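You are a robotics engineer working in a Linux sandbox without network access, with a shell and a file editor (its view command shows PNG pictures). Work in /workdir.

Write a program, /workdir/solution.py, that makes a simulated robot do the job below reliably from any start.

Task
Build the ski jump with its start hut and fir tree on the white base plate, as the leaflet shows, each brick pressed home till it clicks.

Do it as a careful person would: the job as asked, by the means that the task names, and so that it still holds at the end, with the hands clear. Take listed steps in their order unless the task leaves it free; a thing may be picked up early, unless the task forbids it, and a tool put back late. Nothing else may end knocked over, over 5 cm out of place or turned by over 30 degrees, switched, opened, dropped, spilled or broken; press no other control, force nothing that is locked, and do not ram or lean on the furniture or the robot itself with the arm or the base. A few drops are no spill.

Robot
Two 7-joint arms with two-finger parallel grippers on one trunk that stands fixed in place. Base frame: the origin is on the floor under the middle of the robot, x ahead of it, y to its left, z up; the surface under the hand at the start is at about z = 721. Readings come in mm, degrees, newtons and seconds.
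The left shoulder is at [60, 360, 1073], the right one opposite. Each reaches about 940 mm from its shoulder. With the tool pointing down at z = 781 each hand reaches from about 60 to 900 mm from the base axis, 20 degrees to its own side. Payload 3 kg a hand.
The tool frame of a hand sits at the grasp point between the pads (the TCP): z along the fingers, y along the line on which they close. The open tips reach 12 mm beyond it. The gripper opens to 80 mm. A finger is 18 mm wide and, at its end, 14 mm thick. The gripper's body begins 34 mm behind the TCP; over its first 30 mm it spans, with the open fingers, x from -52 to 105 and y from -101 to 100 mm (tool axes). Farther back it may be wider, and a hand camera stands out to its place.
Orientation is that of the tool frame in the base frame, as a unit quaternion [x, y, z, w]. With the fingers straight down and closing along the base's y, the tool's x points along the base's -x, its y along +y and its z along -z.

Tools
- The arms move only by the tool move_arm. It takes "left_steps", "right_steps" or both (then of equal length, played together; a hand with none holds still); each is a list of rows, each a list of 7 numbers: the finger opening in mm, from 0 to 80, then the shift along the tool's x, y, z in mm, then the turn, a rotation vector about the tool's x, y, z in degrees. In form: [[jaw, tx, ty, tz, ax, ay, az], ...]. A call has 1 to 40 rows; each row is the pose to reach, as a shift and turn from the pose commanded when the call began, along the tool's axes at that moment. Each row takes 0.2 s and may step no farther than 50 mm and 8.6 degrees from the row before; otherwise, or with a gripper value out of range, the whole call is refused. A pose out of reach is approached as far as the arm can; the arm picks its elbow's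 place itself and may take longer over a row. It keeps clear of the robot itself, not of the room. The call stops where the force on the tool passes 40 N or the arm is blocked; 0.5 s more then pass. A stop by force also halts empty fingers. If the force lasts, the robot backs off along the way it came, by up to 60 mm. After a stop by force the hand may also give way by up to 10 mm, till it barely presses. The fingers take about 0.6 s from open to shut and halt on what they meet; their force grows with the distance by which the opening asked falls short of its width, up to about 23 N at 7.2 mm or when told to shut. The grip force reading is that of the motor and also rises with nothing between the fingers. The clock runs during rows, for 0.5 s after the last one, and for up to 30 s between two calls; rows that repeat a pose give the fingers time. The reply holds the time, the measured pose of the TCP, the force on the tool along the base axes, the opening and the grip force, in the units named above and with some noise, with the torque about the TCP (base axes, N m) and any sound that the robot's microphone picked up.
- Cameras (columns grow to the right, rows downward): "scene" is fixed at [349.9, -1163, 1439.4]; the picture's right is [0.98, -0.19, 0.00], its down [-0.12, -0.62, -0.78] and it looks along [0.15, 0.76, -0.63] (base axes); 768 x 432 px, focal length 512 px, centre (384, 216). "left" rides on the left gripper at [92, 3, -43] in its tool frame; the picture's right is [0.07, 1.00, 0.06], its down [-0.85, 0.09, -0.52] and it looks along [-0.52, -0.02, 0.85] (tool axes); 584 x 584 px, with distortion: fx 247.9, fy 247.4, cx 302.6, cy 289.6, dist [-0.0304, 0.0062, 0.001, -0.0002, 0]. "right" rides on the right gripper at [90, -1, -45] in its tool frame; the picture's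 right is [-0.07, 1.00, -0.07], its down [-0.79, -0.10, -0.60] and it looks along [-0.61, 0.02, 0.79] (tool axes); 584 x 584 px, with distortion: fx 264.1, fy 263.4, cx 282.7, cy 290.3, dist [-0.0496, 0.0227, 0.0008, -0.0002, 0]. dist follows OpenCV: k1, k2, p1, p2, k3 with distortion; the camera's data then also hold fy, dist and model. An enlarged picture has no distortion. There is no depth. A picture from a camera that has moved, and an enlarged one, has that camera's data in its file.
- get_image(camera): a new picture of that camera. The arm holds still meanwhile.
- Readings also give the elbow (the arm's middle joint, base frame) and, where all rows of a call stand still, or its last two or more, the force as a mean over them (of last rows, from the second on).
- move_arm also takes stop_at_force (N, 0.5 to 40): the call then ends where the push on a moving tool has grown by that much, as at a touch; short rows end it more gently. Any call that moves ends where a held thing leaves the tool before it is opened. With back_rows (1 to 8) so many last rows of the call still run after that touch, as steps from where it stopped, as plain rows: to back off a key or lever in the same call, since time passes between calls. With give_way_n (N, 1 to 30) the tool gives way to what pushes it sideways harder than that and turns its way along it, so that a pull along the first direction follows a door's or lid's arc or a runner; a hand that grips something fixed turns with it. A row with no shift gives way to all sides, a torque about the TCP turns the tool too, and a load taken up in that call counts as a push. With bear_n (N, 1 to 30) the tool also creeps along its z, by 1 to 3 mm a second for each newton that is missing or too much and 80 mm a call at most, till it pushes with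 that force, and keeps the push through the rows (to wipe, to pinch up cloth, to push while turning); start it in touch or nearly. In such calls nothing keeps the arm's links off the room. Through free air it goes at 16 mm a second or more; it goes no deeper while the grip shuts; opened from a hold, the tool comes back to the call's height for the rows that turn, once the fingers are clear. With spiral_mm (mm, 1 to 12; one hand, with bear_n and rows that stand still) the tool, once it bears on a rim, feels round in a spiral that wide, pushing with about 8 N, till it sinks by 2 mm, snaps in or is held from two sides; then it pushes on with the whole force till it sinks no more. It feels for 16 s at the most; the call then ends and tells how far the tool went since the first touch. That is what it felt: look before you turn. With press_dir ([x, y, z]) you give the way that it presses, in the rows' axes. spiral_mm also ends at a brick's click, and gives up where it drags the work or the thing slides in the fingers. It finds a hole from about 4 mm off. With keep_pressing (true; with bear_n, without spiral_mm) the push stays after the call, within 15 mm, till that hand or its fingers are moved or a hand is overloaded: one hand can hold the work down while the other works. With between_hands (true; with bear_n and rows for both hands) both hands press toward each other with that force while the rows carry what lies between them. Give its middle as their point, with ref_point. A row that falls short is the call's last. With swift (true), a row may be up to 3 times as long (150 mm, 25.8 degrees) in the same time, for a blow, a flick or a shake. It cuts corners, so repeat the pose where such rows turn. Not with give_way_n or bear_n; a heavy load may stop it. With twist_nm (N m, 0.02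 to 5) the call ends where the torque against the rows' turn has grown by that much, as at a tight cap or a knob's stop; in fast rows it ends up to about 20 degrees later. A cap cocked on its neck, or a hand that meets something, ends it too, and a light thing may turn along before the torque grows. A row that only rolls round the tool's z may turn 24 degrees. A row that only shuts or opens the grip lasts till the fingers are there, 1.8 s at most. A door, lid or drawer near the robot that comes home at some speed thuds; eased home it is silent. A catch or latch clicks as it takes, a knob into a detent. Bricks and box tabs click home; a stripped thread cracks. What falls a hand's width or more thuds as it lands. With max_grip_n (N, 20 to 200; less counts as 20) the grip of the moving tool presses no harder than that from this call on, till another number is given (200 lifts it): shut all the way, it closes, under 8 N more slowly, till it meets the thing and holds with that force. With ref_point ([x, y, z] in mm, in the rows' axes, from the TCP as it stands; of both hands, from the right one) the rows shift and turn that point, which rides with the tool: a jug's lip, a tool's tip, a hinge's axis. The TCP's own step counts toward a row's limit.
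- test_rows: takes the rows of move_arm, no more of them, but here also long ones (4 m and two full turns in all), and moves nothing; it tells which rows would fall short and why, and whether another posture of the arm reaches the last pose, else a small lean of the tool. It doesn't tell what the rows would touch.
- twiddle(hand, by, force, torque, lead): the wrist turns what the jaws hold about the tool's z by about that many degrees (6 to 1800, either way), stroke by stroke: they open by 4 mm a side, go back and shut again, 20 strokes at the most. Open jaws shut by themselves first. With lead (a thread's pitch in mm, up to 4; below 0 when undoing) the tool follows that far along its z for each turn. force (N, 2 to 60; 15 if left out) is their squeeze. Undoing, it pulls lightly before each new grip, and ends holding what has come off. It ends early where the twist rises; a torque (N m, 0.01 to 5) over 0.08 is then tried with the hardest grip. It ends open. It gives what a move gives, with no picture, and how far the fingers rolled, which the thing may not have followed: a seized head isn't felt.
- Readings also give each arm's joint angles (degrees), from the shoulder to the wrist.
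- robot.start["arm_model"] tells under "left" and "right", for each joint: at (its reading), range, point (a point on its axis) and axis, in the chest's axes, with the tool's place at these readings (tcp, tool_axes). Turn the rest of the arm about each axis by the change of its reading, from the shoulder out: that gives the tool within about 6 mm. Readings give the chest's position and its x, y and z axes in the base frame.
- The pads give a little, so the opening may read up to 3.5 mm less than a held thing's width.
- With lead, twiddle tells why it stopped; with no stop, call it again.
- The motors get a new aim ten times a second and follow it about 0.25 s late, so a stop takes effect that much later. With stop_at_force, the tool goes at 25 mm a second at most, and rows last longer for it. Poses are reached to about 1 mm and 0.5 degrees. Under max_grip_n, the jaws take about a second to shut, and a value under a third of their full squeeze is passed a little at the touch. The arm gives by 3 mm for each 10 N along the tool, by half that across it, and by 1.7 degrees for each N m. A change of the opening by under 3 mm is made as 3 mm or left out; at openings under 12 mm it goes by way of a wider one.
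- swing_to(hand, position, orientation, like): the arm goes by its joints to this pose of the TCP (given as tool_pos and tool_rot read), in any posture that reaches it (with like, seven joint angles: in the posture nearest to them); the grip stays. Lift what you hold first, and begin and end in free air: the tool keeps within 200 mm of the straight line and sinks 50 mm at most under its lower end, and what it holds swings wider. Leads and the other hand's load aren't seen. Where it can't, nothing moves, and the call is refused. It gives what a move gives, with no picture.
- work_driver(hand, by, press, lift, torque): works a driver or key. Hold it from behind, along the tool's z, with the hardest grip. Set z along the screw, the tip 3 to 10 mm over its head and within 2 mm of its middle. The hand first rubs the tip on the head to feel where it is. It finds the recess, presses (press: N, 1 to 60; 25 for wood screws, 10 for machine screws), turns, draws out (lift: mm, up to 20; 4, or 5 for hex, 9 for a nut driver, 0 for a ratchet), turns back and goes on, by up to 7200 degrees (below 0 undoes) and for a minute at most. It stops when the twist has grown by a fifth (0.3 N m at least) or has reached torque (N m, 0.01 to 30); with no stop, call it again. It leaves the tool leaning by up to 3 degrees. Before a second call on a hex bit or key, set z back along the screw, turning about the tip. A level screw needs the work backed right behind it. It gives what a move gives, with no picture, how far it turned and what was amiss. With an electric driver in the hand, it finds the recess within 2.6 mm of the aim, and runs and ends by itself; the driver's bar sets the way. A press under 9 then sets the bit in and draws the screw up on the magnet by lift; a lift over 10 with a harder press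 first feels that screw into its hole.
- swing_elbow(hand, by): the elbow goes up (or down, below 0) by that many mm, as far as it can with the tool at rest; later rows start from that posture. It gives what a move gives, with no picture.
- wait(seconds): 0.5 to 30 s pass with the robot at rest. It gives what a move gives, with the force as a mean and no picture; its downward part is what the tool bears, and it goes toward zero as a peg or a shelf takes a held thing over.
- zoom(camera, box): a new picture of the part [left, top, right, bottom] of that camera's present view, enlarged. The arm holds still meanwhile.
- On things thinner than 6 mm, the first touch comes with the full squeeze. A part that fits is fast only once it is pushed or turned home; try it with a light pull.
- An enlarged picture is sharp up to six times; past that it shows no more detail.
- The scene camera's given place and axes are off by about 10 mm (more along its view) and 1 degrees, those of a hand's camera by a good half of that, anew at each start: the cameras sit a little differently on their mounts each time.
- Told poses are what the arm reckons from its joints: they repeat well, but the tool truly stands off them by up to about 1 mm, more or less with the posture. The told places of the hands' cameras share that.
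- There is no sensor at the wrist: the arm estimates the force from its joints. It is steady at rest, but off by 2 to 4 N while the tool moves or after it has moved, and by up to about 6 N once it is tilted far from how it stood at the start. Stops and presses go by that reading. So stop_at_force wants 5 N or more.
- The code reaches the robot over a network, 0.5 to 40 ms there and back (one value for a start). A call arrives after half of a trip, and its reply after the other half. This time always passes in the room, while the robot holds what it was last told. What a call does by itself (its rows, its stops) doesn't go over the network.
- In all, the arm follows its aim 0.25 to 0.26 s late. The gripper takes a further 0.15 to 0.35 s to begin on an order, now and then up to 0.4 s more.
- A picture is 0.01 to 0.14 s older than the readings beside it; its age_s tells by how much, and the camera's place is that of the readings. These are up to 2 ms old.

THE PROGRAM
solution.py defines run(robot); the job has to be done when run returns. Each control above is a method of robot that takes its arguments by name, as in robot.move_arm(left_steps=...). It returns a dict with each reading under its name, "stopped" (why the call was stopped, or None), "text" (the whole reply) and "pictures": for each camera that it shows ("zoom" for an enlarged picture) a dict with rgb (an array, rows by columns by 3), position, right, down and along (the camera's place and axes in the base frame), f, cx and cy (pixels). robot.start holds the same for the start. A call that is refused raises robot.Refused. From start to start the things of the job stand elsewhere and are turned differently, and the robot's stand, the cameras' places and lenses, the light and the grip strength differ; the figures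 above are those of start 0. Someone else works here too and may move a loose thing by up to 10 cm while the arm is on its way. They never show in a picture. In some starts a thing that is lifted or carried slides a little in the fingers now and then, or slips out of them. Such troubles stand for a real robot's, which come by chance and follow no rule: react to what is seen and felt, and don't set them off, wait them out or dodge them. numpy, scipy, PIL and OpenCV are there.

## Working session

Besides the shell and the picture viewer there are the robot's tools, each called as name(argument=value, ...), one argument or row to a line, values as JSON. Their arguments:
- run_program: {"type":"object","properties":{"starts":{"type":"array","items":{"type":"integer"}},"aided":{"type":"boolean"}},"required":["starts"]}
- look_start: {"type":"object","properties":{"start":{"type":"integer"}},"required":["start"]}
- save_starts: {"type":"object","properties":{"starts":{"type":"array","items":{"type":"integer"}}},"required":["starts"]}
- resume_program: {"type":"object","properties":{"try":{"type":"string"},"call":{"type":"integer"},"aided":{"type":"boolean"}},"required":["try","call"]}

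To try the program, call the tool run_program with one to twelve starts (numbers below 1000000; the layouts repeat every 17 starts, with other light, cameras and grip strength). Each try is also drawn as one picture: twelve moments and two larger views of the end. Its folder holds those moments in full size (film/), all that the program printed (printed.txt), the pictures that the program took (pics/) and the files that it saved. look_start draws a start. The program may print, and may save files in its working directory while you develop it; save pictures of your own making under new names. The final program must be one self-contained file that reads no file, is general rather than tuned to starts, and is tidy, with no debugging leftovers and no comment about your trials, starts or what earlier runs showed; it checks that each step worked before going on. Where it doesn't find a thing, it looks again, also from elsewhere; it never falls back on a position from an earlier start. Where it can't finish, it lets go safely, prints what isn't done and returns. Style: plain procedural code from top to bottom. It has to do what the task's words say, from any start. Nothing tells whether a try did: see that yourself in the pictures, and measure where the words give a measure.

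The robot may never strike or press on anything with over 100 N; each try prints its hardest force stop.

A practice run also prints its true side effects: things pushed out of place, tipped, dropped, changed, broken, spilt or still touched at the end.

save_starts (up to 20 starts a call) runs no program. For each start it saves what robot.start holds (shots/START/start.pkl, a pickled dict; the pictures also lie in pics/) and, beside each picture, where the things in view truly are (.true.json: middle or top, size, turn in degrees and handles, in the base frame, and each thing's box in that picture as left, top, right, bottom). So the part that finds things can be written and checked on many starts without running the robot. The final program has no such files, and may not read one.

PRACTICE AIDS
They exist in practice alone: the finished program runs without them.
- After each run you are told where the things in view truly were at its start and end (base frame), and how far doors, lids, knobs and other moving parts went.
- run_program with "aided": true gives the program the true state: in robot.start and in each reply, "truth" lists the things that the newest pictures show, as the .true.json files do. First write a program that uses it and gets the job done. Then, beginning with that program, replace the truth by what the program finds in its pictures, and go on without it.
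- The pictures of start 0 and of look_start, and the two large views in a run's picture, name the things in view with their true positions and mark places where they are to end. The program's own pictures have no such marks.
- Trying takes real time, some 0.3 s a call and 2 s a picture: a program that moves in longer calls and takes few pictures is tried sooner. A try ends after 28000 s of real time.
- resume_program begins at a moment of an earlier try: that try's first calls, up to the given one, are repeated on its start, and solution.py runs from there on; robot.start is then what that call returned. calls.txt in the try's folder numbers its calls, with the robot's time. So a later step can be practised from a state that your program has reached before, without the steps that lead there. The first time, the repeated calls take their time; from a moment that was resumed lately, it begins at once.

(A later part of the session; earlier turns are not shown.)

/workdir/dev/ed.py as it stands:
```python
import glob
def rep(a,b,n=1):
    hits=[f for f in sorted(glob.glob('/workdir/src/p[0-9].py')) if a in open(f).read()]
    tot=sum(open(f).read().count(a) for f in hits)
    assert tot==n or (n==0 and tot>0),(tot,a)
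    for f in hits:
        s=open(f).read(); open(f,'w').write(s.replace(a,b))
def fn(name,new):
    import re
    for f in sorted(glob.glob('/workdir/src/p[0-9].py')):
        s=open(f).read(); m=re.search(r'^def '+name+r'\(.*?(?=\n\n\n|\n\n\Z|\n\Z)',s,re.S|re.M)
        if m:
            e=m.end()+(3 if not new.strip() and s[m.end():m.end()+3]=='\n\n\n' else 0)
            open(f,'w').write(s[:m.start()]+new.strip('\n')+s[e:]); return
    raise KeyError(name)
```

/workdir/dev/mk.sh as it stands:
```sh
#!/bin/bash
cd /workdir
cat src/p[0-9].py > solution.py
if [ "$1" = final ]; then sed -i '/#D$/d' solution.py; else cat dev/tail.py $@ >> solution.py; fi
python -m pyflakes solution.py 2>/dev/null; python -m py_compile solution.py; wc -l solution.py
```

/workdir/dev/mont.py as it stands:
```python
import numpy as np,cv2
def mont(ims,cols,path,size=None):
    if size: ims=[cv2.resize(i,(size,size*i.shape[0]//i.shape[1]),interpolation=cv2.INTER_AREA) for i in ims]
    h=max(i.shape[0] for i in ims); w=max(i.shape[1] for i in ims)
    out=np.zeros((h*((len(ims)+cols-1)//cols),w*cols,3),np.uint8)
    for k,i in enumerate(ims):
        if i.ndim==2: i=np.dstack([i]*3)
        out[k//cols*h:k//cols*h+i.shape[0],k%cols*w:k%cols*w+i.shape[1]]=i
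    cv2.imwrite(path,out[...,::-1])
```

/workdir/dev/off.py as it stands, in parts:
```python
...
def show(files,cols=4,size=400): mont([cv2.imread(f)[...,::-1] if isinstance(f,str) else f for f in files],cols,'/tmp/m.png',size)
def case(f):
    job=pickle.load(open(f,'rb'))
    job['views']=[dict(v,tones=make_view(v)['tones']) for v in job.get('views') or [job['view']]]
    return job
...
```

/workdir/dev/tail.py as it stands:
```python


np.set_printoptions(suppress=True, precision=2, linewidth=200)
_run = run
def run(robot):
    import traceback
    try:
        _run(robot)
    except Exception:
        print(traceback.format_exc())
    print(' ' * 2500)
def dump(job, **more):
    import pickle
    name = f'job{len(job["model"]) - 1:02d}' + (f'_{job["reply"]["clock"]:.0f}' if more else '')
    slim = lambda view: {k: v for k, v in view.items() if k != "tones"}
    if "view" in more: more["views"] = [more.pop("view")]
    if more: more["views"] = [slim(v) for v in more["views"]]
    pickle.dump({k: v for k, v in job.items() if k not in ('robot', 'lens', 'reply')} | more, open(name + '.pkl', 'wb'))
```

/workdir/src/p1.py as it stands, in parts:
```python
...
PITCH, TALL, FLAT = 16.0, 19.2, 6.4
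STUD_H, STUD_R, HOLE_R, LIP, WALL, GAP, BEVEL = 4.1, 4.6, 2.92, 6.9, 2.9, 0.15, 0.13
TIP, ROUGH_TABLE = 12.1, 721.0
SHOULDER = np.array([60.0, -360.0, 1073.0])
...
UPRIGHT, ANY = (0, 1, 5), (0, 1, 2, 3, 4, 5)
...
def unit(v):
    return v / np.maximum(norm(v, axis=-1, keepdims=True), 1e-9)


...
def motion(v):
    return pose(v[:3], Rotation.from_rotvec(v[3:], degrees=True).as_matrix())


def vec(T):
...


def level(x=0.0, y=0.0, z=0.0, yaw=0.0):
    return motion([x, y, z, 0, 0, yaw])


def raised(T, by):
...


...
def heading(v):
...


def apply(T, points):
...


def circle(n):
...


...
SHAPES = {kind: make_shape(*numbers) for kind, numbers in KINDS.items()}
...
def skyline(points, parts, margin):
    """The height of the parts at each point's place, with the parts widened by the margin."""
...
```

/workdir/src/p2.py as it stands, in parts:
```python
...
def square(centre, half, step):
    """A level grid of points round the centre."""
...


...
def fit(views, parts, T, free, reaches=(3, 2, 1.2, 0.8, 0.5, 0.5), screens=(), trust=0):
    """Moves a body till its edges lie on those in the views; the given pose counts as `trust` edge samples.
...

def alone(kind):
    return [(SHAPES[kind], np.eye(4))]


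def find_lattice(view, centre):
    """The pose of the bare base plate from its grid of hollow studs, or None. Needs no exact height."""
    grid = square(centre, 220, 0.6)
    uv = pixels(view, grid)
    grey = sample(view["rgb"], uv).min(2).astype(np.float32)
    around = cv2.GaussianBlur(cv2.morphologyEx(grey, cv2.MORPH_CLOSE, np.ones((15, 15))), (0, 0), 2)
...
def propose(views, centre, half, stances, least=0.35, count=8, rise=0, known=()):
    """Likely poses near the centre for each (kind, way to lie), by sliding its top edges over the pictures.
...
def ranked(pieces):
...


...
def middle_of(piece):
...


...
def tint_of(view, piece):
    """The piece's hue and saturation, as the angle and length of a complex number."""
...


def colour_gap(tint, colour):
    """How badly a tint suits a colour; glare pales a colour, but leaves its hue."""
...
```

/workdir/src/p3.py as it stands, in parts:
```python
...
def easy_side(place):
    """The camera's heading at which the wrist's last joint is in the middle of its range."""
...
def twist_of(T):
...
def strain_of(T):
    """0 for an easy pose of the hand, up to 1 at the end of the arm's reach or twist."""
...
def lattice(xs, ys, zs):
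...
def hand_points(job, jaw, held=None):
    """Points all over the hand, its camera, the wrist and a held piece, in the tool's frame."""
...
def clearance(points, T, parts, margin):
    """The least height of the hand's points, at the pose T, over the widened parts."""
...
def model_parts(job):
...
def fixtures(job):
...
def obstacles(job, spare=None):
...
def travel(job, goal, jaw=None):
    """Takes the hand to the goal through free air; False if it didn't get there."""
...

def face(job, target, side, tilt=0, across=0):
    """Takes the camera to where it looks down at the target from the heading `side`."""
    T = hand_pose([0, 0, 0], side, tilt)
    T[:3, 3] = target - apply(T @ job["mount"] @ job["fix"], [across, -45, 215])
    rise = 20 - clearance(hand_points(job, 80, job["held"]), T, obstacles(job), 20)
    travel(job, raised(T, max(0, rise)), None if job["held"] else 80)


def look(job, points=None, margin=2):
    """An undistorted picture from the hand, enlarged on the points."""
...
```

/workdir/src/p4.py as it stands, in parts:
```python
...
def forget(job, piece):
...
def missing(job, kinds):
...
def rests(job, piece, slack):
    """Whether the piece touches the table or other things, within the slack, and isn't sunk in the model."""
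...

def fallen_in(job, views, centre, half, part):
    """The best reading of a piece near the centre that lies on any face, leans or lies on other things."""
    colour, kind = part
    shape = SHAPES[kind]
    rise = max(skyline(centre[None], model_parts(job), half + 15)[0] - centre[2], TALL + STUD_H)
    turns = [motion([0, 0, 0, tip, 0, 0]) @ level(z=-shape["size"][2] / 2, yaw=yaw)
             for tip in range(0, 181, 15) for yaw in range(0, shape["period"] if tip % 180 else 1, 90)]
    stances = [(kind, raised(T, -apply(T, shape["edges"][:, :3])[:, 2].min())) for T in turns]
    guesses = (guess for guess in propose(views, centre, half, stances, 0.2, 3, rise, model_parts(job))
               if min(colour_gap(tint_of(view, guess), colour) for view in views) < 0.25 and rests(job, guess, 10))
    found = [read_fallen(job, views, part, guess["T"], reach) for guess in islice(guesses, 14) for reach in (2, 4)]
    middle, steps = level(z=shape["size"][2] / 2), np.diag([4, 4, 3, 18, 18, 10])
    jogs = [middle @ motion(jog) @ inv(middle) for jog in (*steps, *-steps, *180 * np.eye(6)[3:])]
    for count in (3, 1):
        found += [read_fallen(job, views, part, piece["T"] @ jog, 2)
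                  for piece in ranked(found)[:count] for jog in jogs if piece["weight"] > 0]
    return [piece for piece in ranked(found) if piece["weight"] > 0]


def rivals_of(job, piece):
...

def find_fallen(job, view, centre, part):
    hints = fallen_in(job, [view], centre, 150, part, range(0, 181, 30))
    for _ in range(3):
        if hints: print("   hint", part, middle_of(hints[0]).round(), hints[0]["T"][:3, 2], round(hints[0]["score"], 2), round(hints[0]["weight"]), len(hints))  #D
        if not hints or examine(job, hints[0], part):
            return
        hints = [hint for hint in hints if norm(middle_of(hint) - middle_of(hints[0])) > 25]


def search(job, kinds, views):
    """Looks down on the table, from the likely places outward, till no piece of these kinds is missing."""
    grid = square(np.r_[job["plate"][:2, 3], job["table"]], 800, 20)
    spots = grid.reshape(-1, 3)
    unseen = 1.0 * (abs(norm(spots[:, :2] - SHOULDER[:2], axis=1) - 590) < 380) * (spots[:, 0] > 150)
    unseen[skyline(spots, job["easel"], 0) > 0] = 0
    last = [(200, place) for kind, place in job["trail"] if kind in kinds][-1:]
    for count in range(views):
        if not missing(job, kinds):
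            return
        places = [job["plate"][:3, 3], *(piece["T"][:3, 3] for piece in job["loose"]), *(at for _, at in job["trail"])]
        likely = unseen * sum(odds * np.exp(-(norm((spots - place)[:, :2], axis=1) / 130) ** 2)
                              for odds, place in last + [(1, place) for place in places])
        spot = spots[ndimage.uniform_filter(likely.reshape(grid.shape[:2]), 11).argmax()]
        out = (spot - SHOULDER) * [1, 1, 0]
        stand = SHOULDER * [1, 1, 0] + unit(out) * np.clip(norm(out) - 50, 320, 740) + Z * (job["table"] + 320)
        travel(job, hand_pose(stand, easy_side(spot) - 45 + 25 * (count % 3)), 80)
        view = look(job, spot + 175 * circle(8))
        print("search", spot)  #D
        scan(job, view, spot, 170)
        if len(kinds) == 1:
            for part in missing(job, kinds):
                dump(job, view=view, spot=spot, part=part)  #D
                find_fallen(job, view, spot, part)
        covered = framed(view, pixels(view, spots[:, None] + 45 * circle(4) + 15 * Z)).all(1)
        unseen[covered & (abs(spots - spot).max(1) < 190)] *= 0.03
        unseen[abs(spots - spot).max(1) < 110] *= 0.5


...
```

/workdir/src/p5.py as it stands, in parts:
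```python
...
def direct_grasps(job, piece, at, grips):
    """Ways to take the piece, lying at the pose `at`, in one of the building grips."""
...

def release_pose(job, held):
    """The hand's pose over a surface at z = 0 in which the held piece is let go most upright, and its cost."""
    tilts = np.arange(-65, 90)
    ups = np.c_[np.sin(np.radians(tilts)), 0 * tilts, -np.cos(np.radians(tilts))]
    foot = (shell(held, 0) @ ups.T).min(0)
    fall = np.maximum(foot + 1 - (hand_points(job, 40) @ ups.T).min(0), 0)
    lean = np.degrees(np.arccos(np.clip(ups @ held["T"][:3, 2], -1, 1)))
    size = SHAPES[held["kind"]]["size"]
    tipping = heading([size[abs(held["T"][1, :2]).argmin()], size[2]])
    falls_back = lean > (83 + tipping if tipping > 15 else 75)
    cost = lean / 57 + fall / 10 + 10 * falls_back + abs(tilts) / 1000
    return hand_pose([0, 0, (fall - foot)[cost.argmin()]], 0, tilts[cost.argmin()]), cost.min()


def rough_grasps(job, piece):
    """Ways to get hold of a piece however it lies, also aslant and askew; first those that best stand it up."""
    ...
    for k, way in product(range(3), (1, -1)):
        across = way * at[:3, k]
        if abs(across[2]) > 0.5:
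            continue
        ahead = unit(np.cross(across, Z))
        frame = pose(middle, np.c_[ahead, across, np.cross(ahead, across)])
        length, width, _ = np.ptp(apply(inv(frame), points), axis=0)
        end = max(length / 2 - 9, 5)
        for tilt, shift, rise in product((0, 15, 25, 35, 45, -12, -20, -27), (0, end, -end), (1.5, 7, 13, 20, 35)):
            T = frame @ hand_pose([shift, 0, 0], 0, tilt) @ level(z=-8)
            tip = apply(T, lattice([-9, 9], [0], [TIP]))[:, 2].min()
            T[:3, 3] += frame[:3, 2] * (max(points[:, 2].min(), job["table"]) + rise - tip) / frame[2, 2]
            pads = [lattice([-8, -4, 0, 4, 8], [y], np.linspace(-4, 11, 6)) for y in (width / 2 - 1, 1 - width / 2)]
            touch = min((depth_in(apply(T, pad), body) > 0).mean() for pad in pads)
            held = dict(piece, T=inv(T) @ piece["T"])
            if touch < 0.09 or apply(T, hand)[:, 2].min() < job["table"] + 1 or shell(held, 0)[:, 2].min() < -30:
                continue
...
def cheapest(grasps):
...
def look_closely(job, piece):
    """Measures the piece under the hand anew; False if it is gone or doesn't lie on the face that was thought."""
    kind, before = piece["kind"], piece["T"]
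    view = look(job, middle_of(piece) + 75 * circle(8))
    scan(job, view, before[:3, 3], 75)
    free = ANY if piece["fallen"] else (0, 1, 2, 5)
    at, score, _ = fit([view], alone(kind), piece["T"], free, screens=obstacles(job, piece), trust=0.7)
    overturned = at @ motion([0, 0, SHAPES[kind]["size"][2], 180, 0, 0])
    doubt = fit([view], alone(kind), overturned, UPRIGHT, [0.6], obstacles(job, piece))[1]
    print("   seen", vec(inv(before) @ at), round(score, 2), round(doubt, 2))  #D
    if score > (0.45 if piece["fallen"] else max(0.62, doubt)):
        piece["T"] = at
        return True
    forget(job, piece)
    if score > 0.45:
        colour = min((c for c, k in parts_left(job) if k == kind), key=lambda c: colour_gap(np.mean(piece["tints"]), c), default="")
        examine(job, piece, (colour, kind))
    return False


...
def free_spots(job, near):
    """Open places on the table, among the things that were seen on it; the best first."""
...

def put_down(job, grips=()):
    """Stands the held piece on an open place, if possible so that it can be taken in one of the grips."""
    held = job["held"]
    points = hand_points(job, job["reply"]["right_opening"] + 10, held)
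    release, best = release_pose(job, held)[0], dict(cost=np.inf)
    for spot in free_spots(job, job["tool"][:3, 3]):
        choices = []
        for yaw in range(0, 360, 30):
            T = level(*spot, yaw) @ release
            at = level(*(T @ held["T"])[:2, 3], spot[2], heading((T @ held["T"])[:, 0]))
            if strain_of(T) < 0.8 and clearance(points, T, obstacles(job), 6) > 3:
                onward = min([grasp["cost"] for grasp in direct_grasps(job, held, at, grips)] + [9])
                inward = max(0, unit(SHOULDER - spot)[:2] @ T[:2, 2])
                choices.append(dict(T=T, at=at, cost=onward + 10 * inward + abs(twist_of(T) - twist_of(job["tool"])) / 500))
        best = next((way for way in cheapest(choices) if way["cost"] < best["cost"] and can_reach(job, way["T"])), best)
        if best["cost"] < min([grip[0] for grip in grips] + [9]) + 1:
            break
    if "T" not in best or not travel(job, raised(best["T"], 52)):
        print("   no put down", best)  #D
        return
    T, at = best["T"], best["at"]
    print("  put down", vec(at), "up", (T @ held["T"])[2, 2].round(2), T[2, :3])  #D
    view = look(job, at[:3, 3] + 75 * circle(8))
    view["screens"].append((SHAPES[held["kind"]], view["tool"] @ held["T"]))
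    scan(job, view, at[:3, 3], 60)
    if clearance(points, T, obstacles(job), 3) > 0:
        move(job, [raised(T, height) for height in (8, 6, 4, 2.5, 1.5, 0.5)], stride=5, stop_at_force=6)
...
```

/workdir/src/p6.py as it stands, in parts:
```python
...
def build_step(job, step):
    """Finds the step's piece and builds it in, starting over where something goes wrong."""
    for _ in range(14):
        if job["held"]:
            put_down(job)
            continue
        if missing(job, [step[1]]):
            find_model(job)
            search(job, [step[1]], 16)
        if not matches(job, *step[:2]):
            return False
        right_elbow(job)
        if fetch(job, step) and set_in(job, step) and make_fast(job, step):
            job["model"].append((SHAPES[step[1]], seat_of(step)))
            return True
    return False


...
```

View /tmp/m.png

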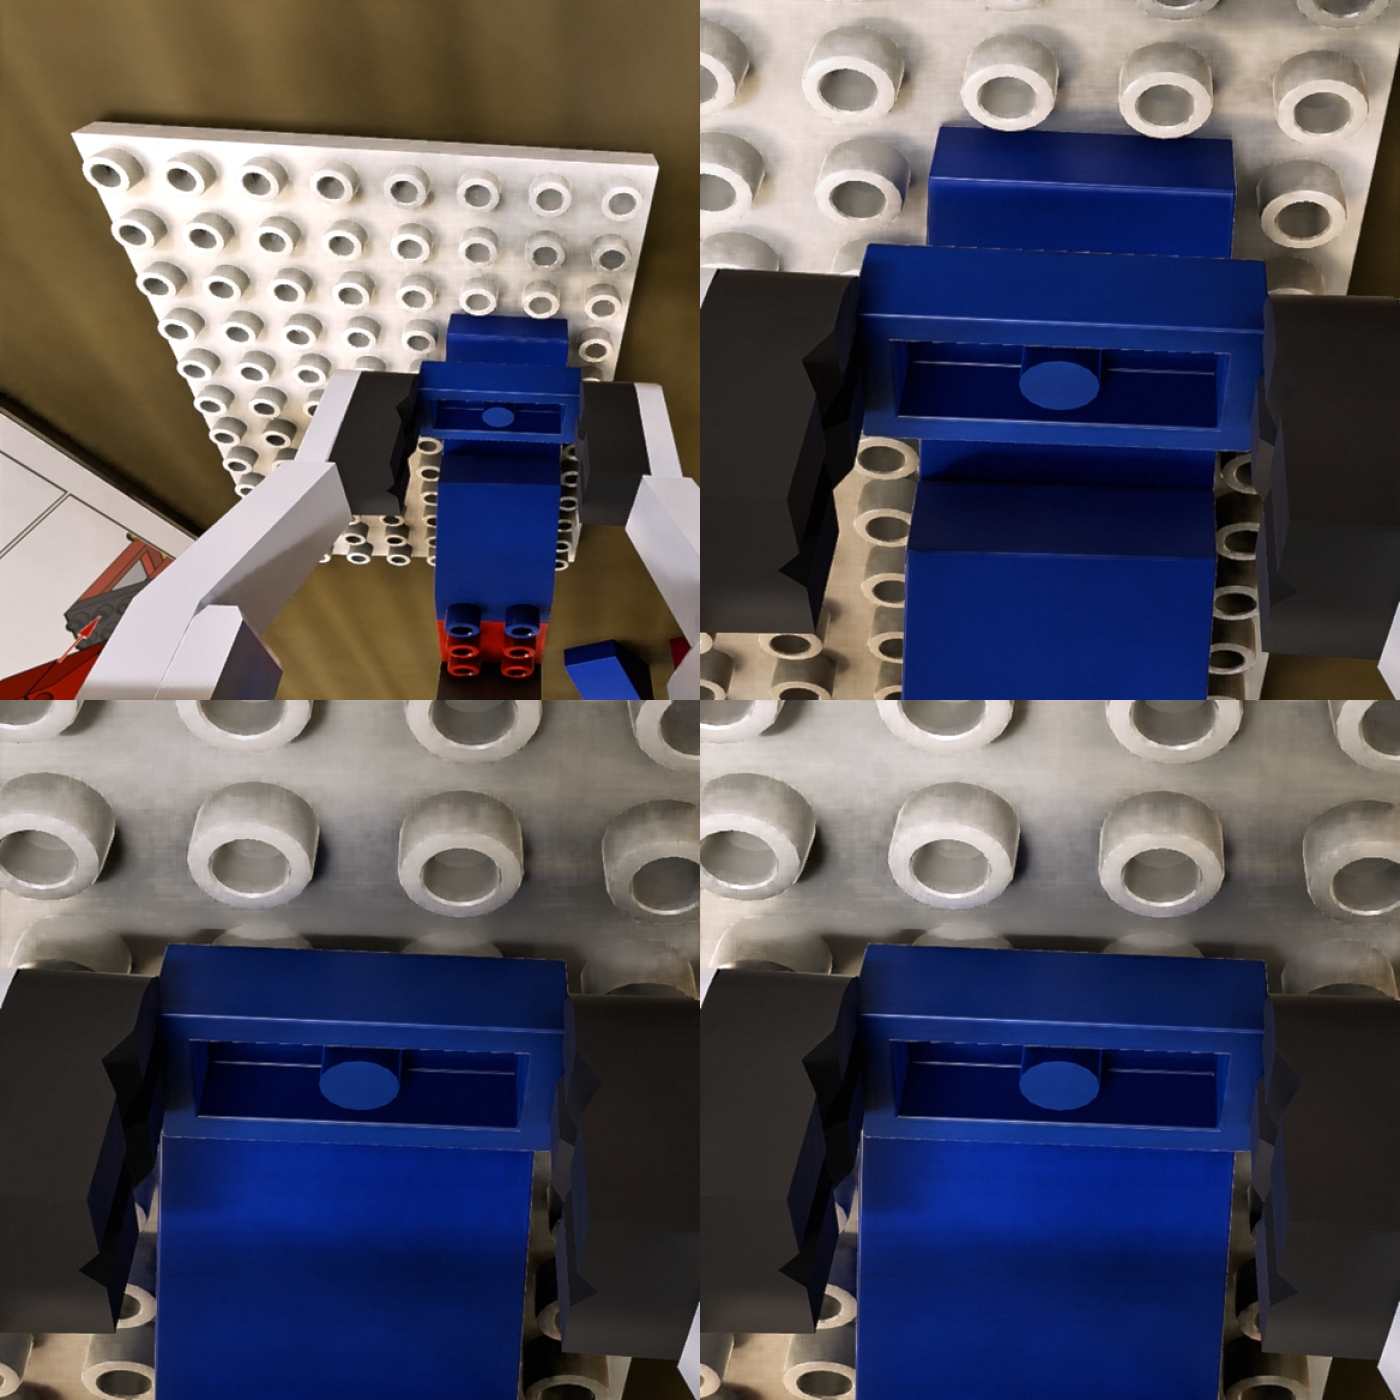

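```bash
cd /workdir && export OMP_NUM_THREADS=1; cat > /tmp/e.py <<'E'
exec(open('/workdir/dev/ed.py').read())
fn('weight_in','')
fn('read_fallen','''
def evidence(job, views, kind, T):
    """The share of a piece's edges that the views bear out at this pose, and how much that weighs."""
    _, scores, counts = zip(*(fit([view], alone(kind), T, (0, 1), (0.8, 0.6), fixtures(job)) for view in views))
    return np.dot(scores, counts) / max(sum(counts), 1), np.dot(np.array(scores) - 0.4, counts) / len(views)


def read_fallen(job, views, part, guess, reach):
    """The piece fitted to the views from a guess; its weight is 0 if it can't be what lies there."""
    colour, kind = part
    T = fit(views, alone(kind), guess, ANY, (reach, 0.7 * reach, 0.5 * reach), fixtures(job))[0]
    T = fit(views, alone(kind), T, ANY, (1.2, 0.8), fixtures(job))[0]
    score, weight = evidence(job, views, kind, T)
    piece = dict(kind=kind, T=T, score=score, weight=weight, fallen=True)
    piece["tints"] = [min((tint_of(view, piece) for view in views), key=lambda tint: colour_gap(tint, colour))]
    if weight > 0 and colour_gap(piece["tints"][0], colour) < 0.2 and rests(job, piece, 3):
        if all(weight > 1.15 * evidence(job, views, other["kind"], other["T"])[1] for other in rivals_of(job, piece)):
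            return piece
    return dict(piece, weight=0)
''')
E
python /tmp/e.py; python dev/h1.py '02*' 2>&1| grep '|\|T\[[0-9]\|Error' | sed 's/_start/s/; s/job//'; cat > /tmp/a.py <<'E'
exec(open('/workdir/dev/off.py').read())
for g in ('021_start2/job06_712','021_start2/job06_546','021_start5/job06_482'):
    j=case(f'/workdir/runs/{g}.pkl'); good=fallen_in(j,j['views'],np.r_[middle_of(j['hint'])[:2],j['table']],45,j['part'])[0]
    fl=read_fallen(j,j['views'],j['part'],good['T']@motion([0,0,6.4,180,0,0]),1.2)
    print(g,good['T'][:3,2],[(round(p['score'],2),round(p['weight'])) for p in (good,fl)])
E
python /tmp/a.py
```

```text
021s0/06_285 blue tile T[10] 3s | e1 t10 s0.87 w32 | e3 t10 s0.56 w11
021s0/06_304 blue tile T[] 3s | e99 t96 s0.62 w8 | e99 t97 s0.60 w7
021s0/06_323 blue tile T[10] 3s | e1 t10 s0.91 w33 | e4 t10 s0.60 w13
021s0/06_347 blue tile T[10] 3s | e1 t10 s0.84 w34 | e4 t9 s0.59 w14
021s2/04_243 grey 2x2 brick T[] 3s | e99 t180 s0.92 w87
021s2/04_364 grey 2x2 brick T[90] 3s | e3 t91 s0.82 w54 | e2 t92 s0.54 w18
021s2/06_494 blue tile T[180] 3s | e1 t179 s0.91 w64 | e1 t1 s0.91 w32
021s2/06_546 blue tile T[90] 3s | e1 t92 s0.66 w24 | e1 t95 s0.60 w17
021s2/06_667 blue tile T[180] 3s | e1 t179 s0.90 w62 | e1 t1 s0.90 w31
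021s2/06_712 blue tile T[90] 2s | e0 t92 s0.65 w22 | e1 t95 s0.61 w18
021s5/02_185 red 2x4 brick T[1] 5s | e3 t1 s0.79 w131 | e16 t1 s0.57 w60
021s5/05_318 blue 2x3 slope T[90] 5s | e2 t90 s0.68 w50 | e5 t91 s0.42 w3
021s5/06_425 blue tile T[180] 3s | e1 t179 s0.84 w61 | e3 t179 s0.65 w34
021s5/06_482 blue tile T[90] 3s | e1 t90 s0.78 w34 | e1 t90 s0.69 w26
021s5/07_599 blue 2x3 slope T[8] 6s | e3 t8 s0.81 w70
021s5/11_784 red window T[90] 3s | e2 t90 s0.85 w67 | e2 t90 s0.74 w51
021s5/12_868 brown 2x2 brick T[0] 4s | e3 t0 s0.77 w72 | e3 t179 s0.52 w23
021s5/13_1024 black 2x4 plate T[] 10s | e99 t112 s0.41 w2
021s5/13_1169 black 2x4 plate T[] 6s | e99 t78 s0.45 w11 | e99 t78 s0.44 w9
021s5/13_1503 black 2x4 plate T[] 6s | e99 t78 s0.45 w12 | e99 t78 s0.44 w9
021s5/13_938 black 2x4 plate T[90] 8s | e2 t90 s0.69 w79 | e2 t89 s0.48 w18
021s5/13_962 black 2x4 plate T[90] 11s | e3 t90 s0.68 w55 | e9 t90 s0.47 w14
021s5/13_990 black 2x4 plate T[90] 12s | e2 t90 s0.67 w61 | e41 t109 s0.49 w19
021s6/01_168 grey 2x2 brick T[179] 3s | e3 t179 s0.81 w70
021_start2/job06_712 [ 0.8  -0.6  -0.04] [(np.float64(0.65), 22), (np.float64(0.58), 12)]
021_start2/job06_546 [ 0.84 -0.54 -0.04] [(np.float64(0.66), 24), (np.float64(0.56), 11)]
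021_start5/job06_482 [ 0.51 -0.86  0.  ] [(np.float64(0.78), 34), (np.float64(0.69), 26)]
```

```bash
cd /workdir && dev/lg 021_start2 | awk '/STEP.*1, 2, 6/,/STEP.*slope/' | grep 'put\|search\|hint\|fallen' | cut -c1-120; dev/lg 021_start6 | awk '/STEP.*5, 2, 0/,0' | grep -v 'no put\| at ' | cut -c1-140 | tail -12
```

```text
search [532.85 -293.37 721.32]
 hint ('grey', '2x2 brick') [467 -301 735] [-0 0 -1] 0.86 78 9
 fallen [467 -301 735] [-0 0 -1] 0.88 88
 put down [663.57 -690.79 721.32 0 0 60 ] up -0.14 [0.88 0 -0.47]
search [673.15 -693.2 721.32]
search [593.15 -573.2 721.32]
 hint ('grey', '2x2 brick') [566 -446 747] [0.88 0.26 0.4 ] 0.7 49 4
 hint ('grey', '2x2 brick') [678 -449 736] [-0.31 -0.24 0.92] 0.47 12 2
 hint ('grey', '2x2 brick') [597 -488 740] [-0.1 -0.17 0.98] 0.46 11 1
search [553.15 -793.2 721.32]
search [813.15 -633.2 721.32]
 hint ('grey', '2x2 brick') [671 -681 740] [-0.59 -0.8 0.02] 0.97 39 2
 fallen [671 -682 737] [0.59 0.81 -0.01] 0.74 49
 put down [667.38 -684.52 721.32 0 0 150 ] up 0.97 [-0.52 0 -0.86]
 refound [-0.37 0.17 0 0 0 -0.1 ] 0.65
search [541.81 -444.02 724.41]
 hint ('grey', '2x2 brick') [568 -466 744] [-0.04 -0.02 -1 ] 0.72 68 19
 fallen [567 -466 749] [-0.02 -0.01 -1 ] 0.78 69
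 swung [-6.4, 8.2, 6.8, 104.7, -0.9, 67.2, -44.5]
 take 2x2 brick [566.92 -465.73 758.23 -156.23 -88.66 2.14] twist 116 cost 7.16 jaw 45 up [-0.45 0.02 -0.89]
 seen [0.07 -0.11 0.3 -0.54 0.01 -0.02] 0.74 0.41
 down [0.92 1.59 0.07 -0.05 -0.12 0.2 ] [0.7 -1.1 2.4]
 shut 31.2 26.2 [0.3 -1.2 1.8]
 STOP 195.3 stopped in row 9 (right hand): the force on the tool changed by as much as was asked; the commanded pose now lies on the row's l
 unload [-0.3 -0.2 0.5]
Not built in: grey 2x2 brick, red 2x4 brick, blue 2x3 slope, grey 2x2 brick, blue 2x3 slope, blue tile, blue 2x3 slope, yellow 3x4 plate, or
```

```bash
cd /workdir && awk '$2>176 && $2<200' runs/021_start6/calls.txt | awk '{print $4}' | uniq -c; cat > /tmp/a.py <<'E'
exec(open('/workdir/dev/off.py').read())
j=case('/workdir/runs/021_start6/job01_168.pkl')
p=fallen_in(j,j['views'],np.r_[middle_of(j['hint'])[:2],j['table']],45,j['part'])[0]
j['loose'].append(p); gs=rough_grasps(j,p); forget(j,p)
for g in gs[:1]+gs[10:11]:
  held=dict(p,T=g['held']); rel,c=release_pose(j,held); print(g['cost'],(p['T']@g['G'])[2,:3],vec(rel),c,(rel@held['T'])[2,2])
  points=hand_points(j,42,held)
  for spot in free_spots(j,middle_of(p)):
    print(spot.round(),[(yaw,round(strain_of(T),1)) for yaw in range(0,360,30) for T in [level(*spot,yaw)@rel] if clearance(points,T,obstacles(j),6)>3])
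im=np.zeros((900,900,3),np.uint8)
g=square(np.r_[j['plate'][:2,3],j['table']],450,1); h=skyline(g.reshape(-1,3),obstacles(j),0).reshape(900,900)
im[h>0]=200
for spot in free_spots(j,middle_of(p)): cv2.circle(im,tuple((spot-g[0,0])[:2].astype(int).tolist()),5,(255,0,0),-1)
cv2.polylines(im,[(j['ground']-g[0,0,:2]).astype(np.int32)],True,(0,255,0))
for r in(360,740): cv2.circle(im,tuple((SHOULDER-g[0,0])[:2].astype(int).tolist()),r,(0,0,255))
show([im[::-1].copy(),'/workdir/shots/6/pics/000_scene.png'],2,600)
E
python /tmp/a.py
```

```text
      1 swing_to
      1 test_rows
      1 move_arm
      1 zoom
      7 move_arm
7.145598105407882 [-0.45  0.02 -0.89] [  0.     0.    20.9  157.43   0.    87.27] 1.7390495263519703 -0.10140049662625629
[ 587. -309.  724.] []
[ 512. -519.  724.] []
[ 572. -549.  724.] []
[ 422. -279.  724.] []
[ 692. -474.  724.] []
[ 647. -564.  724.] []
[ 542. -294.  724.] []
[ 617. -339.  724.] []
[ 707. -624.  724.] []
[ 662. -504.  724.] []
7.613921192837735 [-0.34 -0.02 -0.94] [  0.     0.    22.38 156.66   0.    88.64] 1.8165469648761 -0.1767442210249189
[ 587. -309.  724.] []
[ 512. -519.  724.] []
[ 572. -549.  724.] []
[ 422. -279.  724.] []
[ 692. -474.  724.] []
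[ 647. -564.  724.] []
[ 542. -294.  724.] []
[ 617. -339.  724.] []
[ 707. -624.  724.] []
[ 662. -504.  724.] []
```

View /tmp/m.png

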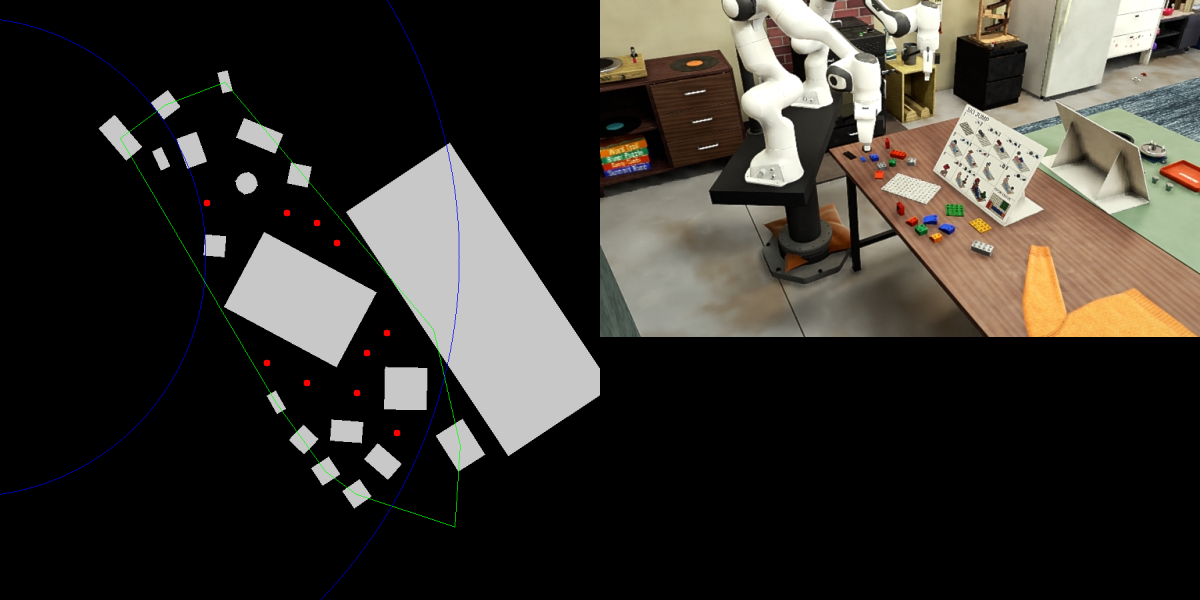

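```bash
cd /workdir && export OMP_NUM_THREADS=1; cat > /tmp/e.py <<'E'
exec(open('/workdir/dev/ed.py').read())
rep('def face(job, target, side, tilt=0, across=0):','def face(job, target, side, tilt=0, across=0, far=215):')
rep('[across, -45, 215])','[across, -0.21 * far, far])')
fn('evidence','')
rep('''def alone(kind):
    return [(SHAPES[kind], np.eye(4))]
''','''def alone(kind):
    return [(SHAPES[kind], np.eye(4))]


def evidence(views, kind, T, screens):
    """The share of a piece's edges that the views bear out at this pose, and how much that weighs."""
    _, scores, counts = zip(*(fit([view], alone(kind), T, (0, 1), (0.8, 0.6), screens) for view in views))
    return np.dot(scores, counts) / max(sum(counts), 1), np.dot(np.array(scores) - 0.4, counts) / len(views)
''')
rep('evidence(job, views, kind, T)','evidence(views, kind, T, fixtures(job))')
rep('''        if all(weight > 1.15 * evidence(job, views, other["kind"], other["T"])[1] for other in rivals_of(job, piece)):
''','''        rivals = [evidence(views, other["kind"], other["T"], fixtures(job))[1] for other in rivals_of(job, piece)]
        if weight > 1.15 * max(rivals, default=0):
''')
rep('''def fallen_in(job, views, centre, half, part):
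    """The best reading of a piece near the centre that lies on any face, leans or lies on other things."""
    colour, kind = part
    shape = SHAPES[kind]
    rise = max(skyline(centre[None], model_parts(job), half + 15)[0] - centre[2], TALL + STUD_H)
''','''def fallen_in(job, views, centre, part):
    """The best reading of a piece near the centre that lies on any face, leans or lies on other things."""
    colour, kind = part
    shape, centre = SHAPES[kind], np.r_[centre[:2], job["table"]]
    rise = max(skyline(centre[None], model_parts(job), 60)[0] - centre[2], TALL + STUD_H)
''')
rep('propose(views, centre, half, stances, 0.2, 3,','propose(views, centre, 50, stances, 0.2, 3,')
rep('''    return [piece for piece in ranked(found) if piece["weight"] > 0]
''','''    return ranked([dict(score=0, weight=0), *found])[0]
''')
fn('examine','''
def look_round(job, place, radius, far):
    """Three views of the place from different sides."""
    views = []
    for twist in (115, 0, -115) if twist_of(job["tool"]) > 0 else (-115, 0, 115):
        face(job, place, easy_side(place) + twist, -5, far=far)
        views.append(look(job, place + radius * circle(8)))
    return views


def examine(job, place, part):
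    """Looks closely for a fallen piece at the place, and lists it if the views agree."""
    place = np.r_[place[:2], max(skyline(place[None], model_parts(job), 0)[0] - 15, job["table"] + 12)]
    views = look_round(job, place, 80, 215)
    dump(job, views=views, place=place, part=part)  #D
    piece = fallen_in(job, views, place, part)
    print("   fallen", *([middle_of(piece).round(), piece["T"][:3, 2]] if piece["weight"] else [place.round(), Z * 0]), round(piece["score"], 2), round(piece["weight"]))  #D
    if piece["score"] < 0.57 or piece["weight"] < 14:
        return False
    for other in rivals_of(job, piece):
        forget(job, other)
    job["loose"].append(piece)
    return True
''')
fn('find_fallen','''
def find_fallen(job, centre, part):
    """Looks for a fallen piece in a wide field round the centre, then closely at the likeliest places."""
    views = look_round(job, centre, 185, 340)
    dump(job, views=views, wide=centre, part=part)  #D
    hints = ranked(fallen_in(job, views, centre + at, part) for at in lattice([-90, 0, 90], [-90, 0, 90], [0]))
    for hint in hints[:2]:  #D
        if hint["weight"]: print("   hint", middle_of(hint).round(), hint["T"][:3, 2], round(hint["score"], 2), round(hint["weight"]))  #D
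    return any(examine(job, middle_of(hint), part) for hint in hints[:3] if hint["score"] > 0.5)
''')
rep('''        if len(kinds) == 1:
            for part in missing(job, kinds):
                dump(job, view=view, spot=spot, part=part)  #D
                find_fallen(job, view, spot, part)
''','''        for part in missing(job, kinds) if len(kinds) == 1 else ():
            if not (count == 0 and last and examine(job, last[0][1], part)):
                find_fallen(job, spot, part)
''')
rep('''unseen[covered & (abs(spots - spot).max(1) < 190)] *= 0.03''','''unseen[covered & (abs(spots - spot).max(1) < (140 if len(kinds) == 1 else 190))] *= 0.03''')
rep('''    doubt = fit([view], alone(kind), overturned, UPRIGHT, [0.6], obstacles(job, piece))[1]
    print("   seen", vec(inv(before) @ at), round(score, 2), round(doubt, 2))  #D
    if score > (0.45 if piece["fallen"] else max(0.62, doubt)):
''','''    weight, doubt = (evidence([view], kind, T, obstacles(job, piece))[1] for T in (at, overturned))
    print("   seen", vec(inv(before) @ at), round(score, 2), round(weight), round(doubt))  #D
    if score > 0.45 if piece["fallen"] else score > 0.62 and weight > doubt:
''')
rep('''        examine(job, piece, (colour, kind))''','''        examine(job, middle_of(piece), (colour, kind))''')
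rep('for _ in range(14):','for _ in range(24):')
rep('(1.5, 7, 13, 20, 35))','(1.5, 4, 7, 10, 14, 20, 27, 35))')
rep('''def release_pose(job, held):''','''def release_pose(job, held, most=90):''')
rep('''tilts = np.arange(-65, 90)''','''tilts = np.arange(-0.7 * most, most)''')
rep('''    release, best = release_pose(job, held)[0], dict(cost=np.inf)
    for spot in free_spots(job, job["tool"][:3, 3]):
        choices = []
        for yaw in range(0, 360, 30):
            T = level(*spot, yaw) @ release
            at = level(*(T @ held["T"])[:2, 3], spot[2], heading((T @ held["T"])[:, 0]))
            if strain_of(T) < 0.8 and clearance(points, T, obstacles(job), 6) > 3:
                onward = min([grasp["cost"] for grasp in direct_grasps(job, held, at, grips)] + [9])
                inward = max(0, unit(SHOULDER - spot)[:2] @ T[:2, 2])
                choices.append(dict(T=T, at=at, cost=onward + 10 * inward + abs(twist_of(T) - twist_of(job["tool"])) / 500))
        best = next((way for way in cheapest(choices) if way["cost"] < best["cost"] and can_reach(job, way["T"])), best)
        if best["cost"] < min([grip[0] for grip in grips] + [9]) + 1:
            break
    if "T" not in best or not travel(job, raised(best["T"], 52)):
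''','''    ways = (way_to_put(job, release_pose(job, held, most)[0], points, grips) for most in (90, 52, 44, 30, 5))
    best = next(filter(None, ways), None)
    if not best or not travel(job, raised(best["T"], 52)):
''')
rep('''def put_down(job, grips=()):
    """Stands the held piece on an open place, if possible so that it can be taken in one of the grips."""
''','''def way_to_put(job, release, points, grips):
    """Where the hand can take that pose, if possible so that the piece can then be had in one of the grips."""
    held, best = job["held"], None
    for spot in free_spots(job, job["tool"][:3, 3]):
        choices = [best] if best else []
        for yaw in range(0, 360, 30):
            T = level(*spot, yaw) @ release
            at = level(*(T @ held["T"])[:2, 3], spot[2], heading((T @ held["T"])[:, 0]))
            if strain_of(T) < 0.8 and clearance(points, T, obstacles(job), 6) > 3:
                cost = min([grasp["cost"] for grasp in direct_grasps(job, held, at, grips)] + [9])
                cost += 10 * max(0, unit(SHOULDER - spot)[:2] @ T[:2, 2])
                choices.append(dict(T=T, at=at, cost=cost + abs(twist_of(T) - twist_of(job["tool"])) / 500))
        best = next((way for way in cheapest(choices) if way is best or can_reach(job, way["T"])), None)
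        if best and best["cost"] < min([grip[0] for grip in grips] + [9]) + 1:
            break
    return best


def put_down(job, grips=()):
    """Sets the held piece on an open place, as upright as there is room for."""
''')
E
python /tmp/e.py; cat > /tmp/a.py <<'E'
exec(open('/workdir/dev/off.py').read())
for g in ('021_start6/job01_168','021_start0/job06_347','021_start0/job06_285','021_start5/job13_990'):
  j=case(f'/workdir/runs/{g}.pkl')
  p=fallen_in(j,j['views'],middle_of(j['hint']),j['part'])
  j['loose'].append(p); t0=time.time(); gs=rough_grasps(j,p); forget(j,p); print(g,len(gs),time.time()-t0)
  can_reach=lambda j,T:True
  for g in gs[:2]:
    j['held']=held=dict(p,T=g['held']); T=p['T']@g['G']; print(' ',round(g['cost'],1),T[2,:3],apply(inv(j['plate'])@T,TIP*Z),g['jaw'],held['T'][:3,3])
    for most in (90,52,44,30,5):
      rel,c=release_pose(j,held,most); w=way_to_put(j,rel,hand_points(j,42,held),())
      if w: print('    ',most,rel[2,:3],(rel@held['T'])[2,2].round(2),round(c,1),w['cost']); break
E
python /tmp/a.py
```

```text
021_start6/job01_168 40 0.8062300682067871
  7.0 [-0.45  0.02 -0.89] [ 22.22 -34.57  19.  ] 45.44000000000011 [-5.3  0.  -2.7]
     52 [ 0.78  0.   -0.62] -0.21 1.8 9.015401776361736
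  7.1 [-0.45  0.02 -0.89] [ 29.07 -34.89  19.  ] 45.44000000000011 [-11.4    0.     0.41]
     52 [ 0.78  0.   -0.62] -0.21 1.8 9.029579159817597
021_start0/job06_347 20 1.4882659912109375
  0.4 [-0. -0. -1.] [ 61.88 -31.71  13.17] 45.44000000000014 [ 5.54  0.   14.89]
     90 [-0.17  0.   -0.98] 1.0 0.0 9.143466767238676
  0.4 [ 0.  0. -1.] [ 61.88 -31.71  13.17] 45.44000000000014 [-5.54  0.   14.89]
     90 [ 0.17  0.   -0.98] 1.0 0.0 9.036533232761323
021_start0/job06_285 17 1.4887444972991943
  0.7 [-0. -0. -1.] [ 61.6  -31.69  12.44] 41.44000000000008 [ 5.57  0.   14.82]
     90 [-0.17  0.   -0.98] 1.0 0.0 9.143543236285774
  0.7 [ 0.  0. -1.] [ 61.6  -31.69  12.44] 41.44000000000008 [-5.57 -0.   14.82]
     90 [ 0.17  0.   -0.98] 1.0 0.0 9.036456763714225
021_start5/job13_990 40 0.6183254718780518
  2.8 [ 0.71  0.   -0.71] [-3.75 11.45 27.76] 77.44000000000011 [-0.21  0.   12.74]
     90 [-0.45  0.   -0.89] 0.95 0.3 9.217231139203067
  2.9 [ 0.71  0.   -0.71] [-3.75 11.45 31.76] 77.44000000000011 [-3.04  0.   15.56]
     90 [-0.45  0.   -0.89] 0.95 0.3 9.217231139203067
```

```bash
cd /workdir && sed -i 's/np.arange(-0.7 \* most, most)/np.arange(-7 * most \/\/ 10, most)/' src/p5.py && dev/mk.sh
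```

```text
1440 solution.py
```

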